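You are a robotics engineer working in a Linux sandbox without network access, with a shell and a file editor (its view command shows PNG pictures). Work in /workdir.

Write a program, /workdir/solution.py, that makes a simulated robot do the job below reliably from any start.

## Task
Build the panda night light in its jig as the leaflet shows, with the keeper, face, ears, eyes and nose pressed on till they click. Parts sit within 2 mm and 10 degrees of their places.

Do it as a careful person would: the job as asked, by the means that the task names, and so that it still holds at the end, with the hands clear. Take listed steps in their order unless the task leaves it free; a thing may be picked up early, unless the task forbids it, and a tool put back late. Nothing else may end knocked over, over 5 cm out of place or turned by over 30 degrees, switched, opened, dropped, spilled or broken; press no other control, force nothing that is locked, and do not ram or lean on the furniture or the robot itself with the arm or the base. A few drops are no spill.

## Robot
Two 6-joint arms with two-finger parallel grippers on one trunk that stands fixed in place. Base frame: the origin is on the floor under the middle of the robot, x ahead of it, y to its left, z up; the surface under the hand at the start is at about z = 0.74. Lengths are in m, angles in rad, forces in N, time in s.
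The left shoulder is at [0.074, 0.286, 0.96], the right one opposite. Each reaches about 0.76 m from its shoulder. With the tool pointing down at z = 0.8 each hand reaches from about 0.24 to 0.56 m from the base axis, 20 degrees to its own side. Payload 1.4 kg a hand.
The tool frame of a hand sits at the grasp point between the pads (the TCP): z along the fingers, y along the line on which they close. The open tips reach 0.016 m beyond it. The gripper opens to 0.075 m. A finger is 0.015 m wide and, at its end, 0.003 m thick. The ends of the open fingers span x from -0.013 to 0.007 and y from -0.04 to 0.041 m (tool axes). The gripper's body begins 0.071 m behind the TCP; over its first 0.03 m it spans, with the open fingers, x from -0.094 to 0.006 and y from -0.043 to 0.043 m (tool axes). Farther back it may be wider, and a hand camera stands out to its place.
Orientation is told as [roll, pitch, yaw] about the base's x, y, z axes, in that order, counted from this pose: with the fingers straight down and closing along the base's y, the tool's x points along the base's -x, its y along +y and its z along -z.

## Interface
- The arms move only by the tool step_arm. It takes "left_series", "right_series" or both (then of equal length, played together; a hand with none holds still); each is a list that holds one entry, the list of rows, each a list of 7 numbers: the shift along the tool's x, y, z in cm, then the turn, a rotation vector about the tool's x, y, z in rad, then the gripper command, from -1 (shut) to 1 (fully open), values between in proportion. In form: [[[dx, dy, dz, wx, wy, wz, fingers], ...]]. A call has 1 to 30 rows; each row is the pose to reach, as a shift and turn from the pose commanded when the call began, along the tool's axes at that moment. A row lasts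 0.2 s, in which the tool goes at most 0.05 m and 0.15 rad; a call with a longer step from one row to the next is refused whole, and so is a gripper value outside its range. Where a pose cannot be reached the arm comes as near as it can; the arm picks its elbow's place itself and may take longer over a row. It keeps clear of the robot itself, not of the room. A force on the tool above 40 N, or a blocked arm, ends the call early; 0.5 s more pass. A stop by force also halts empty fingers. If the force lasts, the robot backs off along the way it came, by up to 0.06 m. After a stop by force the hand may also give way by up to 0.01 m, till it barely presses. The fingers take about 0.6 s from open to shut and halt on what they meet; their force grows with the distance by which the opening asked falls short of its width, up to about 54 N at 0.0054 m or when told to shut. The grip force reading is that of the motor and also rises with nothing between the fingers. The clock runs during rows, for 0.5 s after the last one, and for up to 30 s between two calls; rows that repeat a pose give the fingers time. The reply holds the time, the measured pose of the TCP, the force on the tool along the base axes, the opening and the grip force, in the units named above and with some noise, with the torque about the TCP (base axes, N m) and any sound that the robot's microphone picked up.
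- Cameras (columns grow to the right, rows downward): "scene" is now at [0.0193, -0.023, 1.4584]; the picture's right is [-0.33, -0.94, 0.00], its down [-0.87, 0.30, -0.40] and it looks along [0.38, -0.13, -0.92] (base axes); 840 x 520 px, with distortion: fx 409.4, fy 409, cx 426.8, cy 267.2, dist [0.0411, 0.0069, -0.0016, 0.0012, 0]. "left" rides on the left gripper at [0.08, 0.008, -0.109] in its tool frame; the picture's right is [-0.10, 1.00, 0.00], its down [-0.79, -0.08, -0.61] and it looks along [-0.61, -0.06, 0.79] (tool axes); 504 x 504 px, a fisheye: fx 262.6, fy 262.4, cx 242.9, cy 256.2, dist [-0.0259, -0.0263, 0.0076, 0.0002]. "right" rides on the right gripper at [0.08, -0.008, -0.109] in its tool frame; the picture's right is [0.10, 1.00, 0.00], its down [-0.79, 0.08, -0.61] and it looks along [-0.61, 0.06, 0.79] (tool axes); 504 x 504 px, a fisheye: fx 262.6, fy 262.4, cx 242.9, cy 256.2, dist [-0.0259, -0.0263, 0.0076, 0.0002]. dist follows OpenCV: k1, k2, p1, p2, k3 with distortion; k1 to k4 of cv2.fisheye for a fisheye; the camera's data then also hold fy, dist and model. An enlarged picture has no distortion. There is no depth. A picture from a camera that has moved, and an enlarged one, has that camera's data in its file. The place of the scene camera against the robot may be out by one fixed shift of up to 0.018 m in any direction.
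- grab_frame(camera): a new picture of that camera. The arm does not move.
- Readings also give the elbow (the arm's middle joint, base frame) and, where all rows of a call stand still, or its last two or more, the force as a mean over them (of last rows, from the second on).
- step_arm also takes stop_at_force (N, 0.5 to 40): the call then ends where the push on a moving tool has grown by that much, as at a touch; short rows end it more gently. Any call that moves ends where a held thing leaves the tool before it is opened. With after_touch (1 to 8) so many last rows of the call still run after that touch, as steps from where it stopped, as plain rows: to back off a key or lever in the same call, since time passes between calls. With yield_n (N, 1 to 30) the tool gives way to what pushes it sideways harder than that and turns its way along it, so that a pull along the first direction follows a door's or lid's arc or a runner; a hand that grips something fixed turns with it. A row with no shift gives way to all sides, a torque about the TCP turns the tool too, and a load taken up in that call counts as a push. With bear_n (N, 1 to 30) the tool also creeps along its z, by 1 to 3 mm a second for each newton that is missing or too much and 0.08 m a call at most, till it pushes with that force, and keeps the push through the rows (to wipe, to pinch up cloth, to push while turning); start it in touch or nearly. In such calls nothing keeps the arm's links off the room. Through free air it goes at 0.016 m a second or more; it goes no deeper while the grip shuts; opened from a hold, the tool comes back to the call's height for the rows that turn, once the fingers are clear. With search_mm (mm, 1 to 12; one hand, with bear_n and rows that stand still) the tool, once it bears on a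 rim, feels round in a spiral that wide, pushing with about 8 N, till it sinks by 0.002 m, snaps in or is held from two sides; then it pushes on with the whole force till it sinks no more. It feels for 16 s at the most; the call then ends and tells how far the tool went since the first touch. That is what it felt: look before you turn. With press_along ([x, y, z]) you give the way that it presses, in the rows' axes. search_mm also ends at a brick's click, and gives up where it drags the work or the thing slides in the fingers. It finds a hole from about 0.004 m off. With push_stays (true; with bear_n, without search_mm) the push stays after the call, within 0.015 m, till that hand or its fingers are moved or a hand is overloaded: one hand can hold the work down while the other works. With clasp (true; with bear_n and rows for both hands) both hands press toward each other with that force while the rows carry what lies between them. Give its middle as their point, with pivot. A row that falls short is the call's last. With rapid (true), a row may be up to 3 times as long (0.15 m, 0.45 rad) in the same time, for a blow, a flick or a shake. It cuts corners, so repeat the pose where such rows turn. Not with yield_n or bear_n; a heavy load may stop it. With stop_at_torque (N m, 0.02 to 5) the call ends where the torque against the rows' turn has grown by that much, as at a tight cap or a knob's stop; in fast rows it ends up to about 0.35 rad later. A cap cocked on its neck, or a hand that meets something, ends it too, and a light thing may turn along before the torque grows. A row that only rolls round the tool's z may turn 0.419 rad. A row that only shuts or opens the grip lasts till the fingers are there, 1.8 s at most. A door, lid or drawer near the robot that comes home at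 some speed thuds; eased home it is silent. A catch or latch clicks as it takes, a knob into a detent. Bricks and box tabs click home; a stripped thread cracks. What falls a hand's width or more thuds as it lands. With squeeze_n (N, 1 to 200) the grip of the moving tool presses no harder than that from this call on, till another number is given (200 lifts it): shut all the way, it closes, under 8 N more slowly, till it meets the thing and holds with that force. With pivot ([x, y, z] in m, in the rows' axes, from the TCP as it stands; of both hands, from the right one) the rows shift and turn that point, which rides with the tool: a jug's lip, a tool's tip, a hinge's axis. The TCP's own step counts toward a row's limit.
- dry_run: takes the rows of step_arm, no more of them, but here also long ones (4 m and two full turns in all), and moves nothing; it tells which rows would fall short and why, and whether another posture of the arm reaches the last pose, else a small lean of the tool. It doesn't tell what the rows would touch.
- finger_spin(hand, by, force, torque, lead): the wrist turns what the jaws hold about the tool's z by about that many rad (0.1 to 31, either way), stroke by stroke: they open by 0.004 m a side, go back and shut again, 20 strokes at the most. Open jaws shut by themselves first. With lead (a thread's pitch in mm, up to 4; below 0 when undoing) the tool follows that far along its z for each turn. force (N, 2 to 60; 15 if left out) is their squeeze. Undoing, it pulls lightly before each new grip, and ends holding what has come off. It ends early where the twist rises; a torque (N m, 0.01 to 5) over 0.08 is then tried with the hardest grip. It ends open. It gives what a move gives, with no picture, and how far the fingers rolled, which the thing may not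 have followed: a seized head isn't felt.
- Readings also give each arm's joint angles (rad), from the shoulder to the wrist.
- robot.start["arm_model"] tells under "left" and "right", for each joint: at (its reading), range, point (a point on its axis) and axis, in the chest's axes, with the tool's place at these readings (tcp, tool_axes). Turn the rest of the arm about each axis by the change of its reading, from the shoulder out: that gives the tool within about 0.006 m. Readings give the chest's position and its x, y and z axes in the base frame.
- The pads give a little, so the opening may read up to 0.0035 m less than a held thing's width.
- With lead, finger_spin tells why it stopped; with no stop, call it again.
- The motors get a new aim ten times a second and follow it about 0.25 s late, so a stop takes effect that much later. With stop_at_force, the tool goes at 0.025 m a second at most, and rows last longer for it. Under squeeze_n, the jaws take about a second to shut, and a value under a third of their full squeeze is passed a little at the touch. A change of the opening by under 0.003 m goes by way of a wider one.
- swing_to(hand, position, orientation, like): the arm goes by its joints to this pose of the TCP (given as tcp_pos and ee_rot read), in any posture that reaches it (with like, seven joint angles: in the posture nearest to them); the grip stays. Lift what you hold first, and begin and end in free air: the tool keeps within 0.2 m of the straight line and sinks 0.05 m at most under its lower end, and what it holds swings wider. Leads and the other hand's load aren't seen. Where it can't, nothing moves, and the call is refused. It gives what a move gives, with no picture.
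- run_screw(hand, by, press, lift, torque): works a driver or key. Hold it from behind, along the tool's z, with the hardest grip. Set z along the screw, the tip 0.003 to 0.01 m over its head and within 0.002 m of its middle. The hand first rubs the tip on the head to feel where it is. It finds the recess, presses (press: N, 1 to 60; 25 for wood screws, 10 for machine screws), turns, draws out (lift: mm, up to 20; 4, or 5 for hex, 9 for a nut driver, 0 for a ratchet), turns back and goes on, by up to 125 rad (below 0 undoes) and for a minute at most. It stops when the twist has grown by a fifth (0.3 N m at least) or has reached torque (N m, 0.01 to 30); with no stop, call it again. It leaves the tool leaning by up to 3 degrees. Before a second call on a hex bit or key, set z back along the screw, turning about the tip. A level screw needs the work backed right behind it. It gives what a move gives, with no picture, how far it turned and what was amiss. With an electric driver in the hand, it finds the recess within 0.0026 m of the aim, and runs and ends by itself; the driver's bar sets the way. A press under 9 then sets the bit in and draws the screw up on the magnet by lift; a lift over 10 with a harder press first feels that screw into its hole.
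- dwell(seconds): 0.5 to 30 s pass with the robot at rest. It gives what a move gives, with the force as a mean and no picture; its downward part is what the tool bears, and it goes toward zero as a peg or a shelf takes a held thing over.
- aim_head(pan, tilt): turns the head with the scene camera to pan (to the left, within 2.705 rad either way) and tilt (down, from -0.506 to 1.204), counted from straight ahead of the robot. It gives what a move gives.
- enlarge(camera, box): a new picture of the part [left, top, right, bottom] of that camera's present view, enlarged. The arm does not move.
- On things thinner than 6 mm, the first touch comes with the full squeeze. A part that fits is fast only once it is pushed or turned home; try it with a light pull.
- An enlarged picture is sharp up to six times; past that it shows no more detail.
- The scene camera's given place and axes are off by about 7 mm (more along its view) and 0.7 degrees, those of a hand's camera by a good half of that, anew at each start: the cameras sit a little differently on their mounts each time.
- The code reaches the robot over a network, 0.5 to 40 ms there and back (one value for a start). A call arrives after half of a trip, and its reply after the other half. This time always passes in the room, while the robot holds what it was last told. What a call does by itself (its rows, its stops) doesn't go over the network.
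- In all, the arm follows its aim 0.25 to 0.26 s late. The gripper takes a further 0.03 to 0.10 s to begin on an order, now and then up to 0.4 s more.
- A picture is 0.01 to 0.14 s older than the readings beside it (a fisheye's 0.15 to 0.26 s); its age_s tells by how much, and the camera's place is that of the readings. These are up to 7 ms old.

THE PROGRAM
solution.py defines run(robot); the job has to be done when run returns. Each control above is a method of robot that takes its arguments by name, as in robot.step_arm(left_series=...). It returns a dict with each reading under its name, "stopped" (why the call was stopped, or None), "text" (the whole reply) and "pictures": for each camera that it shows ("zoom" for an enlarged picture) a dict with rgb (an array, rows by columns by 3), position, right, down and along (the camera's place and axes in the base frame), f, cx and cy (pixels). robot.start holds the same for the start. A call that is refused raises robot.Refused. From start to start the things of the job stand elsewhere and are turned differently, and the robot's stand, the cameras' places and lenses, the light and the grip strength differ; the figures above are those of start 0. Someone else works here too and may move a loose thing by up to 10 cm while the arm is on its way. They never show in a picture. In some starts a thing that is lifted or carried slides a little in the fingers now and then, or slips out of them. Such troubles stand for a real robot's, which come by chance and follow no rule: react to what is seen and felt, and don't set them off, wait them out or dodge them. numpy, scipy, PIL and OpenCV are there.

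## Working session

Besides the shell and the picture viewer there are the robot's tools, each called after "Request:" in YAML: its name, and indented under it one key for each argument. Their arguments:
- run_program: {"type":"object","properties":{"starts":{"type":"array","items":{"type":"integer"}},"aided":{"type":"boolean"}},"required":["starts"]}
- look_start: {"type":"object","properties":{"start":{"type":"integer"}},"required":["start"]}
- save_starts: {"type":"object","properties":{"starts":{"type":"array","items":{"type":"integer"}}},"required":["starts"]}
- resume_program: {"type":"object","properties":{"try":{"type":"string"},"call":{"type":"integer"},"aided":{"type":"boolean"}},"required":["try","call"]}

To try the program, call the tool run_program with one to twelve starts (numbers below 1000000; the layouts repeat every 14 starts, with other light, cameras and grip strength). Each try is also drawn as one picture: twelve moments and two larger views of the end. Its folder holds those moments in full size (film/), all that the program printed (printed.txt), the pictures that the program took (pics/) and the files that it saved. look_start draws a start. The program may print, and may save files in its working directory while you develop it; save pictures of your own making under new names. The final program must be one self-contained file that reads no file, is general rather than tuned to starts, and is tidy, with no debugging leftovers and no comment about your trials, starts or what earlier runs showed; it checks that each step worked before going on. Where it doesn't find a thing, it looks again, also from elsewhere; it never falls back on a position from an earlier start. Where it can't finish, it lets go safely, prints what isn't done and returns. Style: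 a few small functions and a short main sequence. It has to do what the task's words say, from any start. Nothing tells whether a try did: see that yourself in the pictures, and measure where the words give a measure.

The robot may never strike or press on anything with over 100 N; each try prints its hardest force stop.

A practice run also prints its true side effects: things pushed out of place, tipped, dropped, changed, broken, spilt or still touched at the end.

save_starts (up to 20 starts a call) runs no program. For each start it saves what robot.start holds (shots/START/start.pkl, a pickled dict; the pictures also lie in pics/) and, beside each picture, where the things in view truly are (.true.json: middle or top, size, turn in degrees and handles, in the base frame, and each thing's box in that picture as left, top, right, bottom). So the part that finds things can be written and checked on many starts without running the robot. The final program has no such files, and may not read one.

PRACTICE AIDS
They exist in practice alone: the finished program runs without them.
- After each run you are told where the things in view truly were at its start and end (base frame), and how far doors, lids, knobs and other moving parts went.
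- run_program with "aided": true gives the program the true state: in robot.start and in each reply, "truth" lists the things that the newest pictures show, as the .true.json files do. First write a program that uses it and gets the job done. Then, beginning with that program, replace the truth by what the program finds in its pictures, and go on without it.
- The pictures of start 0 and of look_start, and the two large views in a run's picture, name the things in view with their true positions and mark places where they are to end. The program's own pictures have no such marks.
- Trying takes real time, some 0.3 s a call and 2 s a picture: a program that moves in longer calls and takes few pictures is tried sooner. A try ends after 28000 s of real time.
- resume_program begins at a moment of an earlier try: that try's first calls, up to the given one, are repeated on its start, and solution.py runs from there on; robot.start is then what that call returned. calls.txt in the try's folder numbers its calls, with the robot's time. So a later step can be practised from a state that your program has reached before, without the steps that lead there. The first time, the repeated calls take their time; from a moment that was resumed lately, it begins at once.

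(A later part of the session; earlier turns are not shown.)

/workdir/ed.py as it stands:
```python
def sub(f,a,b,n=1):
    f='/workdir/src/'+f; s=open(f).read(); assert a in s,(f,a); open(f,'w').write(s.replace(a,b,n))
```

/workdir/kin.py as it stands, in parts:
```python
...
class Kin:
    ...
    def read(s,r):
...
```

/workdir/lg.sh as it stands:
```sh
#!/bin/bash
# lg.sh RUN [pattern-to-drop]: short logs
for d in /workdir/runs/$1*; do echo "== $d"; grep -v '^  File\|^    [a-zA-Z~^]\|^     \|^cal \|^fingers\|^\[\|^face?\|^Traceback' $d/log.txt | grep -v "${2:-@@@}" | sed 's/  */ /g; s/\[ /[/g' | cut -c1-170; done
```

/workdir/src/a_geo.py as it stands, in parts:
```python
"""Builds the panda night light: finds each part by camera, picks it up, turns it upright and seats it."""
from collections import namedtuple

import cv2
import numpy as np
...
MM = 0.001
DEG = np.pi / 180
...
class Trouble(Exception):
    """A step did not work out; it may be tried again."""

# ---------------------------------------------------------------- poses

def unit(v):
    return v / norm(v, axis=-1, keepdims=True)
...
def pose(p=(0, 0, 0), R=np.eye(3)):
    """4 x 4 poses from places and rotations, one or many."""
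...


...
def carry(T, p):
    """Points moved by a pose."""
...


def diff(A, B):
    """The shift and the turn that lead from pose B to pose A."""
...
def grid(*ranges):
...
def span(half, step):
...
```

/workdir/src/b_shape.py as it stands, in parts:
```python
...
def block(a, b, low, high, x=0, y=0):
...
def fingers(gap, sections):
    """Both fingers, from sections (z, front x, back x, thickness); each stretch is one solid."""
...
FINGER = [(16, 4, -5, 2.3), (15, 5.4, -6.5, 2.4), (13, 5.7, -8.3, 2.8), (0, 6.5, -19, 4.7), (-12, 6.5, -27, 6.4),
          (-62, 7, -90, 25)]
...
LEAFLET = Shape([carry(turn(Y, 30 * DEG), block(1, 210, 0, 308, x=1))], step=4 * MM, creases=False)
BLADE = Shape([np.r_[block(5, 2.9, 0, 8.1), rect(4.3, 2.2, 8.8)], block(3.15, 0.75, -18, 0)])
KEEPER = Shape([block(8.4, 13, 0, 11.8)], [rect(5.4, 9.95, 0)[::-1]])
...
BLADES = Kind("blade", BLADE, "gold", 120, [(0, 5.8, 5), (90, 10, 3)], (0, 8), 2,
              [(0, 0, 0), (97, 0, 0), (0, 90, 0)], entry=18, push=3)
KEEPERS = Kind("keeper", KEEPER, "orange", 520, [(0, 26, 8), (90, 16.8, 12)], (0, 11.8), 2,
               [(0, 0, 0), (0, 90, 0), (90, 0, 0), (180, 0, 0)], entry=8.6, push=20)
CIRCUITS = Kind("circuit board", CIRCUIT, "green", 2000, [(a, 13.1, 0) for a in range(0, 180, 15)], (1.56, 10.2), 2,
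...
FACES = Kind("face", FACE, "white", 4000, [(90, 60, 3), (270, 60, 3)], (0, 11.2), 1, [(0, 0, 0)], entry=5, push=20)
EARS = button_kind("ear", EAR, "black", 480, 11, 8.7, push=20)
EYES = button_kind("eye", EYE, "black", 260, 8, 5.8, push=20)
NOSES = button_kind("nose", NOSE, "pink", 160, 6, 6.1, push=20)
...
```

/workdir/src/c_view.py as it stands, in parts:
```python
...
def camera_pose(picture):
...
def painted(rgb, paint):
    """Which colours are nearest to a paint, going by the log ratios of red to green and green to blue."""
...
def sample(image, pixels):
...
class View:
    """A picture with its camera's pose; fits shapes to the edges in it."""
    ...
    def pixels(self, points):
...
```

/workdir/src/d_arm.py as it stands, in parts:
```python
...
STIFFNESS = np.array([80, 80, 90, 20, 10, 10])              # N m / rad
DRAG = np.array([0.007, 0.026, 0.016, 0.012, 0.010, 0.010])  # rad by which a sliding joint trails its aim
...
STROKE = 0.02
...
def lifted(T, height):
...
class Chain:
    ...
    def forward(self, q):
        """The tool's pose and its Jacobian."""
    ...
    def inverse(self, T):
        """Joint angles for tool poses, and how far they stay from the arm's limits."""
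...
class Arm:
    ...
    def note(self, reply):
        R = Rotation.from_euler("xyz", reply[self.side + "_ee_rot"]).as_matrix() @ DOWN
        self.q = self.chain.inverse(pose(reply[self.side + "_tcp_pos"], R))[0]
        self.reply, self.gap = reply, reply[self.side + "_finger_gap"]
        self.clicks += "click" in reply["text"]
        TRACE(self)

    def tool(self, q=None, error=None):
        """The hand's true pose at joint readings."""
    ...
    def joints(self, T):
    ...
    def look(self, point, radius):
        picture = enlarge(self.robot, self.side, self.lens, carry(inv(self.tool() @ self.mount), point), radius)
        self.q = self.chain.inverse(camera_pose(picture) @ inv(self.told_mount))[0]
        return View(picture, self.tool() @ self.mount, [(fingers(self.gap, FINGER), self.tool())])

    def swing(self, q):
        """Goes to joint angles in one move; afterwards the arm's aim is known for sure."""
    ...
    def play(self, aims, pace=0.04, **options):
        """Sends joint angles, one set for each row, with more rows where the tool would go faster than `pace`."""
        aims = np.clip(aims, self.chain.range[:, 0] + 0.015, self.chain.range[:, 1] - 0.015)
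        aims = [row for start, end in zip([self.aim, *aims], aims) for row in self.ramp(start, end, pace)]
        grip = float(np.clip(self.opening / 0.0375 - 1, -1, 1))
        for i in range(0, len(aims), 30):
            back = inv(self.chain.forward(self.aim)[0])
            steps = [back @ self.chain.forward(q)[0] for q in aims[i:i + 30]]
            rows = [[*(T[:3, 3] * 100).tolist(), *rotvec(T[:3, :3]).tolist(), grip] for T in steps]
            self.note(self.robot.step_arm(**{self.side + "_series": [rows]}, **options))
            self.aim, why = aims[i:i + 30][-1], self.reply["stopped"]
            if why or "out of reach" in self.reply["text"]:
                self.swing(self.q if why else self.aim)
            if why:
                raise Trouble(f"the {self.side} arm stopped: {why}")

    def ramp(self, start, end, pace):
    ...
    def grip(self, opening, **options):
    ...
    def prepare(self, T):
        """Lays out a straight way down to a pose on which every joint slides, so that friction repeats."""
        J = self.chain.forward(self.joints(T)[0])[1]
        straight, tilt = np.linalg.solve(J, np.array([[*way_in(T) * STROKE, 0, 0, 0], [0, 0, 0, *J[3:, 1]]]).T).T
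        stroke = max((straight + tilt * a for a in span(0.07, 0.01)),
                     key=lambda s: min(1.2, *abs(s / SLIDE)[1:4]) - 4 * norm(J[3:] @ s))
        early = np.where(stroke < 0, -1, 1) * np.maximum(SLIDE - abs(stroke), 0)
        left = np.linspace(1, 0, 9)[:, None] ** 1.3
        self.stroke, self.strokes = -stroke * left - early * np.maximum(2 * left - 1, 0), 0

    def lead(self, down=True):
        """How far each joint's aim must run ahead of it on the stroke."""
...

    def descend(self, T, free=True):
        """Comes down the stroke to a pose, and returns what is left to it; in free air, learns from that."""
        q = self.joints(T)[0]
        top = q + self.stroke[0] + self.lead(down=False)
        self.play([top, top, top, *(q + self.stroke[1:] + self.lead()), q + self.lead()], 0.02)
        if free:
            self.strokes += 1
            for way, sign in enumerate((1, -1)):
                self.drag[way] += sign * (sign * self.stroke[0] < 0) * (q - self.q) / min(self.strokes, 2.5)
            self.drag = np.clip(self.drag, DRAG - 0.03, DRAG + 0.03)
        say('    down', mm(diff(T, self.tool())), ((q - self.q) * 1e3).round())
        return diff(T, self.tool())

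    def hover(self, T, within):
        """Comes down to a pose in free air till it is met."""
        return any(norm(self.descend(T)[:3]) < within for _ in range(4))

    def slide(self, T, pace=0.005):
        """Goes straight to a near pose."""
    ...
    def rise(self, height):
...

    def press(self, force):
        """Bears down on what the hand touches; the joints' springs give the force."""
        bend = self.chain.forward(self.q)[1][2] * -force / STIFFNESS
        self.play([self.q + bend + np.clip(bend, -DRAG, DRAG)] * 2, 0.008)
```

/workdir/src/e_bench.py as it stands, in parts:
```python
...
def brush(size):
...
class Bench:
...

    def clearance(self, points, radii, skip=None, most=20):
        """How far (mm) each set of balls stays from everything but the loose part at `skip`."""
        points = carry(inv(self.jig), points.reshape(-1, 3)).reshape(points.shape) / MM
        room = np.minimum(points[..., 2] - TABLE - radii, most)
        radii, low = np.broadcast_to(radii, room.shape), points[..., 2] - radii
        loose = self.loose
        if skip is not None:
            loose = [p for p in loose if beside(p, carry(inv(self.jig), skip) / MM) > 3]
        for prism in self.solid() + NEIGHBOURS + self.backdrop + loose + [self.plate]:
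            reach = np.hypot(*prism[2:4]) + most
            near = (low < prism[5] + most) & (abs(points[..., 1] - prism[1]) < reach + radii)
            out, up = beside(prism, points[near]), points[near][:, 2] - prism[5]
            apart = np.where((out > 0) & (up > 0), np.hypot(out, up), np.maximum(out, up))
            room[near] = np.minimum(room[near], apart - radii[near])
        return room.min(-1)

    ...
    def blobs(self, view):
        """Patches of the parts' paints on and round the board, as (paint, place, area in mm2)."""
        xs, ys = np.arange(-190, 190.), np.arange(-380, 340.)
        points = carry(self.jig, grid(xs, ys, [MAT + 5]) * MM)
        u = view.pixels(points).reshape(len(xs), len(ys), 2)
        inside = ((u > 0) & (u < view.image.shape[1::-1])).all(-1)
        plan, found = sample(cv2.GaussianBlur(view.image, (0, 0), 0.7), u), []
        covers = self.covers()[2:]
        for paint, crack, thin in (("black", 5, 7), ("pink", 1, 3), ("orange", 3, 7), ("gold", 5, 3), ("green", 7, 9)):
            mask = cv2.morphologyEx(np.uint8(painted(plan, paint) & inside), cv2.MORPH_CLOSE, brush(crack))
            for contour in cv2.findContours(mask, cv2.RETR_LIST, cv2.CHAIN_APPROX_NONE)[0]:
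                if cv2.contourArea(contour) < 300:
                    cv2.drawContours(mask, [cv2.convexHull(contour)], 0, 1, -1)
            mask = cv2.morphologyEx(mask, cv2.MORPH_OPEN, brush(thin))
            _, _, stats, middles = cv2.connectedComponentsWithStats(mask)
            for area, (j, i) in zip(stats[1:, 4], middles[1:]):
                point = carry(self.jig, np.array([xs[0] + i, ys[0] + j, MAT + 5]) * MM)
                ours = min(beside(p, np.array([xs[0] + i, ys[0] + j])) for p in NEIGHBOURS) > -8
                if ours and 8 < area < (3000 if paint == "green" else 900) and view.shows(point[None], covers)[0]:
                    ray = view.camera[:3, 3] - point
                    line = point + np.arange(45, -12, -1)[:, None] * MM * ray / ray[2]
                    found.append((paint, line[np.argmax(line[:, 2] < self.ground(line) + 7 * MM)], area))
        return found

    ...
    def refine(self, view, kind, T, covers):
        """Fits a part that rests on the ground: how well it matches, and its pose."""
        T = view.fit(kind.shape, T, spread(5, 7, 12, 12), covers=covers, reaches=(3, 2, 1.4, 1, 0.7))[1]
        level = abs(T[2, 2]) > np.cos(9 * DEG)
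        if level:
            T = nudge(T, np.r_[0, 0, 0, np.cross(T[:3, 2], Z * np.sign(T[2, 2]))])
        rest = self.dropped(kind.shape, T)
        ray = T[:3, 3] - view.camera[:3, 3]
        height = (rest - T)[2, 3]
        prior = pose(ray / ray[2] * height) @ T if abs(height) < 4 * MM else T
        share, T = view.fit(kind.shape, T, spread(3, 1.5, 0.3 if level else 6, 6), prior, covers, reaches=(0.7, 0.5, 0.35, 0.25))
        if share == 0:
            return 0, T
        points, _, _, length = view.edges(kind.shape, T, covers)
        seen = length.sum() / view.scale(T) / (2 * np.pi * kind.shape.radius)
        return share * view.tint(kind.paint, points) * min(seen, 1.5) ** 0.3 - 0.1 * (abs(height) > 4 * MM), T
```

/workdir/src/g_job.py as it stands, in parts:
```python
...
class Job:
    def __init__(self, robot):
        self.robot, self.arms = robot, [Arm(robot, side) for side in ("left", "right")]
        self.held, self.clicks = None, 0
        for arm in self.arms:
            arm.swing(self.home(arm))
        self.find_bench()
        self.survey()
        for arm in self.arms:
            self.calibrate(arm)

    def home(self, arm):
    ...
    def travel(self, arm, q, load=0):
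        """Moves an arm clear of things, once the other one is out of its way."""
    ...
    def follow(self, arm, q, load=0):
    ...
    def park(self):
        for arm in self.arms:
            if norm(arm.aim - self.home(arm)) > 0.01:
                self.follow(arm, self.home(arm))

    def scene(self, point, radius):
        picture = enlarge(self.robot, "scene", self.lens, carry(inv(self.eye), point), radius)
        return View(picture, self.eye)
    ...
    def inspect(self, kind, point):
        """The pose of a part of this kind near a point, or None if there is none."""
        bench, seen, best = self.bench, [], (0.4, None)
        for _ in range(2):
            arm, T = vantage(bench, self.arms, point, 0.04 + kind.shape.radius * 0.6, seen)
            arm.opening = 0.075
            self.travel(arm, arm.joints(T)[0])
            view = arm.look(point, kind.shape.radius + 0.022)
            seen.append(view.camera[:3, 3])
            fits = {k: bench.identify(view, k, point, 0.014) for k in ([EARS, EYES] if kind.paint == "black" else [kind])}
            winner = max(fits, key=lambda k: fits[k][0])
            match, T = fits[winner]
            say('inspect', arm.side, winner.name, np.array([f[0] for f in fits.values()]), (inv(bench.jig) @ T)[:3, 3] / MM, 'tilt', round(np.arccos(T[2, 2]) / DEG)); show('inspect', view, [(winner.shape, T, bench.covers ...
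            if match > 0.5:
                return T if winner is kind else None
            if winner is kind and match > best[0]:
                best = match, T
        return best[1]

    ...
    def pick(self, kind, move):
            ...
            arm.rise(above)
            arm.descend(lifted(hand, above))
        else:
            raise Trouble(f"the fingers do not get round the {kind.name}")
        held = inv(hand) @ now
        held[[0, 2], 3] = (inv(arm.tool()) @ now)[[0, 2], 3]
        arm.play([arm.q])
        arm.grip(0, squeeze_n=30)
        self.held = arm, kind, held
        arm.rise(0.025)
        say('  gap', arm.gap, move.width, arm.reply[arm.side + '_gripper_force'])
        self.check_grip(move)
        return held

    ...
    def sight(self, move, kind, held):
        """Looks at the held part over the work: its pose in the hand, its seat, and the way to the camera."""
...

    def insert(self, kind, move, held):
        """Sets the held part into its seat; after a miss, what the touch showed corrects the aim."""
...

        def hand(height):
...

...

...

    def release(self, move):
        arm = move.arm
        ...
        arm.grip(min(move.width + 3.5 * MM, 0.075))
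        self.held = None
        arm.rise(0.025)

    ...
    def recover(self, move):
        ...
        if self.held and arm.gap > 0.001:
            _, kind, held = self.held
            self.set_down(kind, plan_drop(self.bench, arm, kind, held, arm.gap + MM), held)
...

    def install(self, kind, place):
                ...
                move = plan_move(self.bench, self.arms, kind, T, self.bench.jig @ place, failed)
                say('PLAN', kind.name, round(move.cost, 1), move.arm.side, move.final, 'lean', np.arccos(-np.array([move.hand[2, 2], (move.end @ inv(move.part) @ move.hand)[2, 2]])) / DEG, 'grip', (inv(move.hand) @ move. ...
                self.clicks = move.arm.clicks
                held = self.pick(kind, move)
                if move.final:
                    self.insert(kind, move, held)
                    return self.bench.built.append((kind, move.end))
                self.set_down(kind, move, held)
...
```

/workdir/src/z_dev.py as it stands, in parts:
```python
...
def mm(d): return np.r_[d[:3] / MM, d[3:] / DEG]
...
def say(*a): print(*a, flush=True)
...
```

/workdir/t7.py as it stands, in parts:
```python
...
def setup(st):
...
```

View /workdir/m.png

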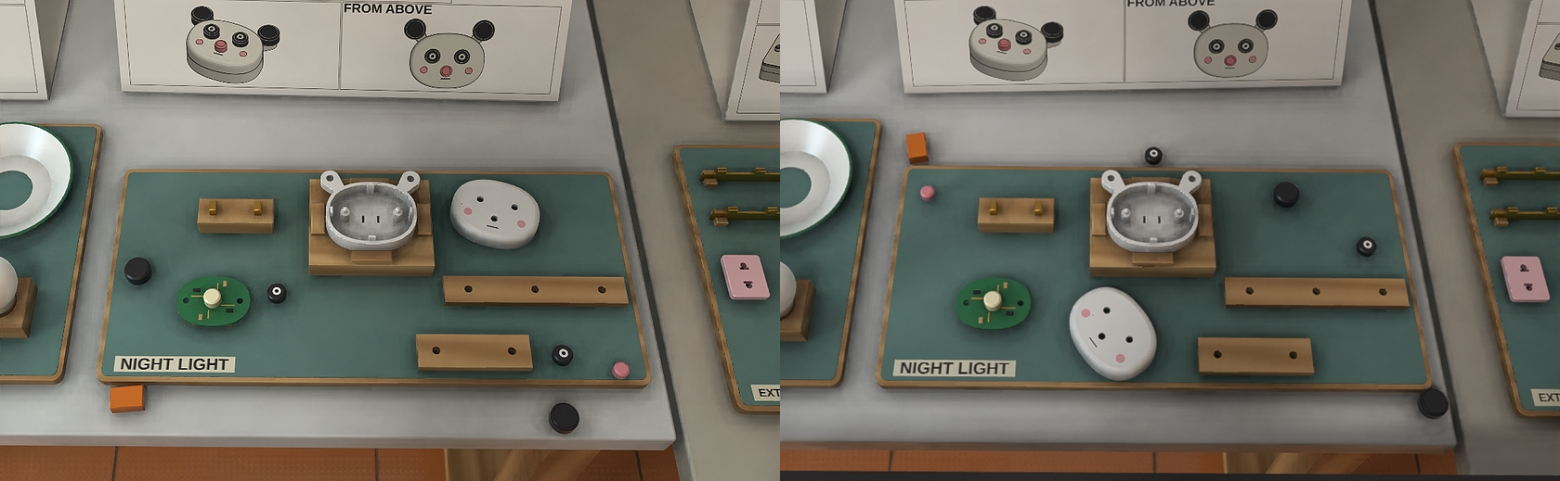

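```bash
cd /workdir
cat t7.py | head -14; cat > t10.py <<'E'
from t7 import *
for st in (14,16,18,20,21,24,25,26,27):
    d,D,B=setup(st); v=View(d['zooms'][0],D@camera_pose(d['zooms'][0]))
    tr=np.array([t['centre'] for t in d['truth'] if t['name'].endswith(('ear','eye'))])
    out=[]
    for paint,p,a in B.blobs(v):
        if paint!='black' or a<25: continue
        pts=p+grid(span(.005,.001),span(.005,.001),[0]); c=sample(v.image,v.pixels(pts)[None])[0]
        c=c[c.max(1)<68]; m=np.median(c,0) if len(c) else np.zeros(3)
        dd=norm((tr-p)[:,:2],axis=1).min()/MM
        out.append(f"{'T' if dd<16 else 'f'}{(carry(inv(B.jig),p)[:2]/MM).astype(int).tolist()}a{a} n{len(c)} g{m[1]:.0f} h{np.log((m[0]+10)/(m[1]+10))*100:.0f}")
    print(st,' | '.join(sorted(out)).replace(', ',','))
E
python3 t10.py
```

```text
from dv import *
ims=[]
def setup(st):
    d=pickle.load(open(f'runs/014_start{st}/log.pkl','rb')); p=d['zooms'][1]; v=View(p,camera_pose(p))
    sc, T = v.fit(JIG, v.sweep(JIG, d['T'], grid(span(.01,.001),span(.01,.001),[0]), 2*MM)[1], spread(10,10,1,3))
    b=[t for t in d['truth'] if 'green circuit' in t['name']][0]['centre']; J=pose([b[0]+.07,b[1]-.13,.772]); D=J@inv(T)
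    v=View(d['full'],D@camera_pose(d['full']))
    s,L=max((v.sweep(LEAFLET,J@spot(150,0,-32)@turn(Z,a*DEG),grid(span(.08,.004),span(.1,.005),[0]),6*MM) for a in span(12,2)),key=lambda r:r[0])
    return d,D,Bench(J,L)
if __name__=='__main__':
  for st in(14,16,18,20,21,24,25,26,27):
    d,D,B=setup(st); v=View(d['zooms'][0],D@camera_pose(d['zooms'][0])); t=time.time(); bl=B.blobs(v); t=time.time()-t
    im=draw(v,[],1)
    for p,P,a in bl:
14 T[-103,0]a192 n83 g30 h6 | T[-86,-54]a275 n84 g29 h4 | T[52,144]a403 n121 g39 h4 | f[-114,-39]a415 n0 g0 h0 | f[-122,-119]a108 n40 g35 h6 | f[-122,135]a319 n44 g32 h9 | f[-122,180]a331 n43 g32 h9 | f[-41,-32]a288 n77 g38 h11 | f[-90,45]a398 n0 g0 h0
16 T[-152,6]a225 n83 g36 h6 | T[-21,-182]a433 n121 g39 h5 | T[-27,-80]a512 n119 g38 h6 | T[14,-240]a350 n121 g28 h5 | f[-122,121]a56 n26 g38 h12 | f[-123,132]a33 n26 g33 h13 | f[-2,86]a40 n46 g54 h-7
18 T[-153,29]a401 n121 g43 h4 | T[-89,70]a361 n121 g44 h4 | T[105,-68]a242 n93 g35 h5 | T[18,-226]a448 n78 g31 h5 | f[-123,136]a140 n27 g36 h8
20 T[-112,-265]a332 n121 g32 h3 | T[-126,68]a205 n84 g42 h5 | T[-78,-3]a368 n121 g42 h4 | T[86,-73]a260 n89 g34 h3 | f[-122,187]a48 n41 g46 h7 | f[-123,135]a294 n32 g32 h6
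21 T[-140,110]a292 n79 g38 h8 | T[-155,-132]a441 n121 g37 h5 | T[-50,-273]a216 n112 g36 h7 | T[-81,-4]a408 n121 g37 h6 | f[-105,52]a218 n12 g40 h14 | f[-4,27]a74 n48 g61 h5 | f[14,24]a120 n57 g56 h5 | f[35,0]a355 n44 g62 h-8
24 T[-10,-181]a432 n121 g36 h5 | T[-154,-123]a231 n83 g33 h5 | T[-82,-161]a440 n121 g38 h10 | T[73,43]a237 n78 g38 h6 | f[47,-86]a229 n45 g45 h6
25 T[-14,187]a366 n121 g35 h0 | T[-147,-80]a544 n121 g33 h2 | T[-149,-204]a297 n86 g29 h-1 | T[61,-43]a215 n62 g24 h1 | f[-124,121]a48 n26 g31 h2 | f[-124,132]a56 n27 g31 h3 | f[-124,179]a307 n39 g36 h2 | f[-16,-214]a231 n77 g51 h-9 | f[-84,-235]a562 n77 g54 h2 | f[175,-235]a75 n74 g34 h4 | f[3,-235]a411 n77 g46 h1 | f[8,-123]a69 n43 g53 h-13
26 T[-158,-135]a222 n77 g40 h3 | T[-62,73]a353 n121 g47 h2 | T[-80,-166]a436 n121 g41 h2
27 T[-126,23]a390 n121 g49 h6 | T[-43,-271]a320 n89 g37 h10 | T[21,-262]a523 n121 g33 h6 | T[92,34]a222 n74 g48 h6
```

```bash
cd /workdir && python3 - <<'E'
from ed import sub
sub('b_shape.py','block(3.15, 0.75, -18, 0)','block(3.15, 0.75, -18.3, 0)')
sub('b_shape.py','entry=18, push=3','entry=18.3, push=3')
sub('b_shape.py','entry=8.6, push=20','entry=8.8, push=20')
sub('b_shape.py','"black", 480','"black", 420'); sub('b_shape.py','"black", 260','"black", 240')
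sub('d_arm.py','self.clicks += "click" in reply["text"]','self.clicks += "snap" in reply["text"] or "click" in reply["text"]')
sub('d_arm.py','''        self.q = self.chain.inverse(camera_pose(picture) @ inv(self.told_mount))[0]
''','''        before = self.tool()
        self.q = self.chain.inverse(camera_pose(picture) @ inv(self.told_mount))[0]
        say('    crept', mm(diff(self.tool(), before)))
''')
sub('d_arm.py','''            if why or "out of reach" in self.reply["text"]:
                self.swing(self.q if why else self.aim)
            if why:
                raise Trouble(f"the {self.side} arm stopped: {why}")
''','''            if why:
                self.aim = self.q
                raise Stopped(f"the {self.side} arm met something")
            if "out of reach" in self.reply["text"]:
                self.swing(self.aim)
''')
sub('a_geo.py','''

# ---------------------------------------------------------------- poses''','''

class Stopped(Trouble):
    """An arm was stopped by what it met."""


# ---------------------------------------------------------------- poses''')
sub('d_arm.py','left = np.linspace(1, 0, 9)[:, None] ** 1.3','left = np.linspace(1, 0, 11)[:, None] ** 1.7')
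sub('d_arm.py','''    def descend(self, T, free=True):
        """Comes down the stroke to a pose, and returns what is left to it; in free air, learns from that."""
        q = self.joints(T)[0]
        top = q + self.stroke[0] + self.lead(down=False)
        self.play([top, top, top, *(q + self.stroke[1:] + self.lead()), q + self.lead()], 0.02)
''','''    def descend(self, T, free=True, beyond=0):
        """Comes down the stroke to a pose and slowly on beyond it; returns what is left to go.
        In free air, the joints' drag is learnt from that."""
        q = self.joints(T)[0]
        top, way = q + self.stroke[0] + self.lead(down=False), list(q + self.stroke[1:])
        for depth in np.linspace(0, 1, 1 + int(beyond / MM * 1.2)) ** 1.4 * beyond:
            way.append(self.joints(lifted(T, -depth))[0])
        self.play([top, top, top, *(way + self.lead())], 0.02)
        T = lifted(T, -beyond)
''')
sub('d_arm.py','''        return any(norm(self.descend(T)[:3]) < within for _ in range(4))''','''        return any(norm(self.descend(T)[:3]) < within and self.strokes > 1 for _ in range(4))''')
sub('d_arm.py','''    def press(self, force):
        """Bears down on what the hand touches; the joints' springs give the force."""
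        bend = self.chain.forward(self.q)[1][2] * -force / STIFFNESS
        self.play([self.q + bend + np.clip(bend, -DRAG, DRAG)] * 2, 0.008)
''','''    def press(self, *forces):
        """Bears down on what the hand touches, harder and harder till it clicks; the joints' springs give the force."""
        for force in forces:
            if self.clicks:
                return
            bend = self.chain.forward(self.q)[1][2] * -force / STIFFNESS
            with suppress(Stopped):
                self.play([self.q + bend + np.clip(bend, -DRAG, DRAG)] * 2, 0.008)
            say('  press', force, self.tool()[:3, 3] / MM, self.reply[self.side + '_contact_force'])
''')
sub('a_geo.py','from collections import namedtuple\n','from collections import namedtuple\nfrom contextlib import suppress\n')
# bench
sub('e_bench.py','np.cos(9 * DEG)','np.cos(14 * DEG)')
sub('e_bench.py','np.arange(-190, 190.)','np.arange(-178, 190.)')
sub('e_bench.py','''            mask = cv2.morphologyEx(np.uint8(painted(plan, paint) & inside), cv2.MORPH_CLOSE, brush(crack))
''','''            raw = painted(plan, paint) & inside
            mask = cv2.morphologyEx(np.uint8(raw), cv2.MORPH_CLOSE, brush(crack))
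''')
sub('e_bench.py','''            _, _, stats, middles = cv2.connectedComponentsWithStats(mask)
            for area, (j, i) in zip(stats[1:, 4], middles[1:]):
''','''            _, labels, stats, middles = cv2.connectedComponentsWithStats(mask)
            solid = np.bincount(labels.ravel(), raw.ravel()) / stats[:, 4] > (0.6 if paint == "black" else 0.3)
            for area, (j, i) in zip(stats[1:, 4][solid[1:]], middles[1:][solid[1:]]):
''')
sub('e_bench.py','''    def clearance(self, points, radii, skip=None, most=20):
        """How far (mm) each set of balls stays from everything but the loose part at `skip`."""''','''    def clearance(self, points, radii, skip=None, most=20):
        """How far (mm) each set of balls stays from everything but the loose part at `skip`.
        Loose parts are not known so surely, so they count as touched at worst."""''')
sub('e_bench.py','''            room[near] = np.minimum(room[near], apart - radii[near])''','''            room[near] = np.minimum(room[near], np.maximum(apart - radii[near], -0.7 if prism in loose else -np.inf))''')
s=open('src/g_job.py').read()
a=s.index('    def insert('); b=s.index('    def release(')
s=s[:a]+'''    def touch(self, move, kind, held):
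        """Looks at a part that touches the work: how far its tip is from the mouth of its seat, and the way to the camera."""
        now, seat, ray = self.sight(move, kind, held)
        tip = Z * kind.shape.corners[:, 2].min()
        return carry(move.arm.tool() @ now, tip) - carry(seat, tip + Z * kind.entry), ray / ray[2]

    def insert(self, kind, move, held):
        """Sets the held part into its seat; after a miss, what the touch showed corrects the aim."""
        arm, seat, shift = move.arm, move.end, np.zeros(3)

        def hand(height):
            return pose(shift + Z * (kind.entry + height)) @ seat @ inv(held)

        arm.prepare(hand(0))
        self.travel(arm, arm.joints(hand(0.006 + STROKE))[0], kind.shape.radius + 4 * MM)
        arm.clicks = 0
        for k in range(12):
            if k % 4 == 0:
                arm.hover(hand(0.006), MM)
                held, seat, _ = self.sight(move, kind, held)
                self.held = kind, held
            left = arm.descend(hand(0), free=False, beyond=min(kind.entry + MM, 7 * MM))
            if kind is BLADES and left[2] > -3.5 * MM:
                arm.slide(hand(-kind.entry - 3 * MM))
            miss, ray = self.touch(move, kind, held)
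            if -3 * MM < miss[2] < -0.8 * MM and kind is not BLADES and not arm.clicks:
                arm.press(8, 13)
                miss, ray = self.touch(move, kind, held)
            say('  PECK', k, 'left', left[:3] / MM, 'miss', miss / MM, 'shift', shift / MM)
            if arm.clicks or miss[2] < -3 * MM:
                arm.press(*((10, 15, 20, 25) if kind.push > 5 else (8,)))
                self.sight(move, kind, held)
                return self.release(move)
            depth = np.clip(miss[2], -2 * MM, 2 * MM)
            shift = (shift - (miss - ray * depth) * (0.8 if k == 0 else 0.5)) * [1, 1, 0] + Z * depth
            arm.rise(0.008 - miss[2])
        raise Trouble(f"the {kind.name} does not go in")

    def thumb(self, kind, move):
        """Presses a part that stands in its seat home with the shut fingers."""
        arm = move.arm
        arm.grip(0)
        tips = carry(pose(R=arm.tool()[:3, :3]), fingers(0, FINGER[:5]).corners)
        top = carry(move.end, Z * kind.shape.corners[:, 2].max())
        hand = pose(top - tips[tips[:, 2] < tips[:, 2].min() + MM].mean(0), arm.tool()[:3, :3])
        arm.prepare(hand)
        arm.hover(lifted(hand, 0.008), MM)
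        arm.descend(lifted(hand, 0.002), free=False, beyond=0.004)
        arm.press(10, 15, 20, 25, 30)
        arm.rise(0.025)

'''+s[b:]
s=s.replace('self.held = arm, kind, held','self.held = kind, held').replace('_, kind, held = self.held','kind, held = self.held')
s=s.replace("                self.clicks = move.arm.clicks\n","").replace("self.held, self.clicks = None, 0","self.held = None")
s=s.replace('''                    return self.bench.built.append''','''                    if kind.push > 5 and not move.arm.clicks:
                        self.thumb(kind, move)
                    say('DONE', kind.name, move.arm.clicks, move.arm.reply['time'])
                    return self.bench.built.append''')
s=s.replace('''                self.follow(arm, self.home(arm))

''','''                self.follow(arm, self.home(arm))
                arm.swing(self.home(arm))

''',1)
s=s.replace("np.arccos(-np.array([move.hand[2, 2], (move.end @ inv(move.part) @ move.hand)[2, 2]]))","np.arccos(-.99999 * np.array([move.hand[2, 2], (move.end @ inv(move.part) @ move.hand)[2, 2]]))").replace("np.arccos(move.end[2, 2])","np.arccos(move.end[2, 2] * .99999)").replace("np.arccos(T[2, 2])","np.arccos(T[2, 2] * .99999)")
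open('src/g_job.py','w').write(s)
E
grep -n "def park" -A7 src/g_job.py; python3 t10.py | sed 's/T[^|]*|//g'; ./build.sh src/z_dev.py src/x_run.py
cat > lg.sh <<'E'
#!/bin/bash
# lg.sh RUN [pattern-to-drop]: short logs
for d in /workdir/runs/$1*; do echo "== $d"; grep -v '^  File\|^    [a-zA-Z~^]\|^     \|^cal \|^fingers\|^\[\|^jig\|^Traceback\|^<run' $d/log.txt | grep -v "${2:-@@@}" | sed 's/  */ /g; s/\[ /[/g; s/ \]/]/g; s/00000*[0-9]*//g; s/99999*[0-9]*//g' | cut -c1-150; done
E
```

```text
30:    def park(self):
31-        for arm in self.arms:
32-            if norm(arm.aim - self.home(arm)) > 0.01:
33-                self.follow(arm, self.home(arm))
34-                arm.swing(self.home(arm))
35-
36-    def scene(self, point, radius):
37-        picture = enlarge(self.robot, "scene", self.lens, carry(inv(self.eye), point), radius)
14   T[52,144]a403 n121 g39 h4
16    T[14,-240]a350 n121 g28 h5
18    T[18,-226]a448 n78 g31 h5
20    T[86,-73]a260 n89 g34 h3
21     f[-4,27]a74 n48 g61 h5 | f[14,24]a120 n57 g56 h5
24    T[73,43]a237 n78 g38 h6
25    f[-84,-235]a562 n77 g54 h2 | f[175,-235]a75 n74 g34 h4 | f[3,-235]a411 n77 g46 h1
26   T[-80,-166]a436 n121 g41 h2
27    T[92,34]a222 n74 g48 h6
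```

```bash
cd /workdir; cat build.sh; wc -l src/*.py; cat lg.sh
```

```text
#!/bin/bash
# build.sh [extra files]: solution.py from the library and the given dev files
cd /workdir; cat src/[a-w]_*.py "$@" > solution.py; python3 -c "import ast;ast.parse(open('solution.py').read())"
   84 src/a_geo.py
  163 src/b_shape.py
  153 src/c_view.py
  198 src/d_arm.py
  162 src/e_bench.py
  130 src/f_plan.py
  330 src/g_job.py
    9 src/x_data.py
   40 src/x_exp.py
   10 src/x_run.py
    4 src/y_main.py
   21 src/z_dev.py
 1304 total
#!/bin/bash
# lg.sh RUN [pattern-to-drop]: short logs
for d in /workdir/runs/$1*; do echo "== $d"; grep -v '^  File\|^    [a-zA-Z~^]\|^     \|^cal \|^fingers\|^\[\|^jig\|^Traceback\|^<run' $d/log.txt | grep -v "${2:-@@@}" | sed 's/  */ /g; s/\[ /[/g; s/ \]/]/g; s/00000*[0-9]*//g; s/99999*[0-9]*//g' | cut -c1-150; done
```

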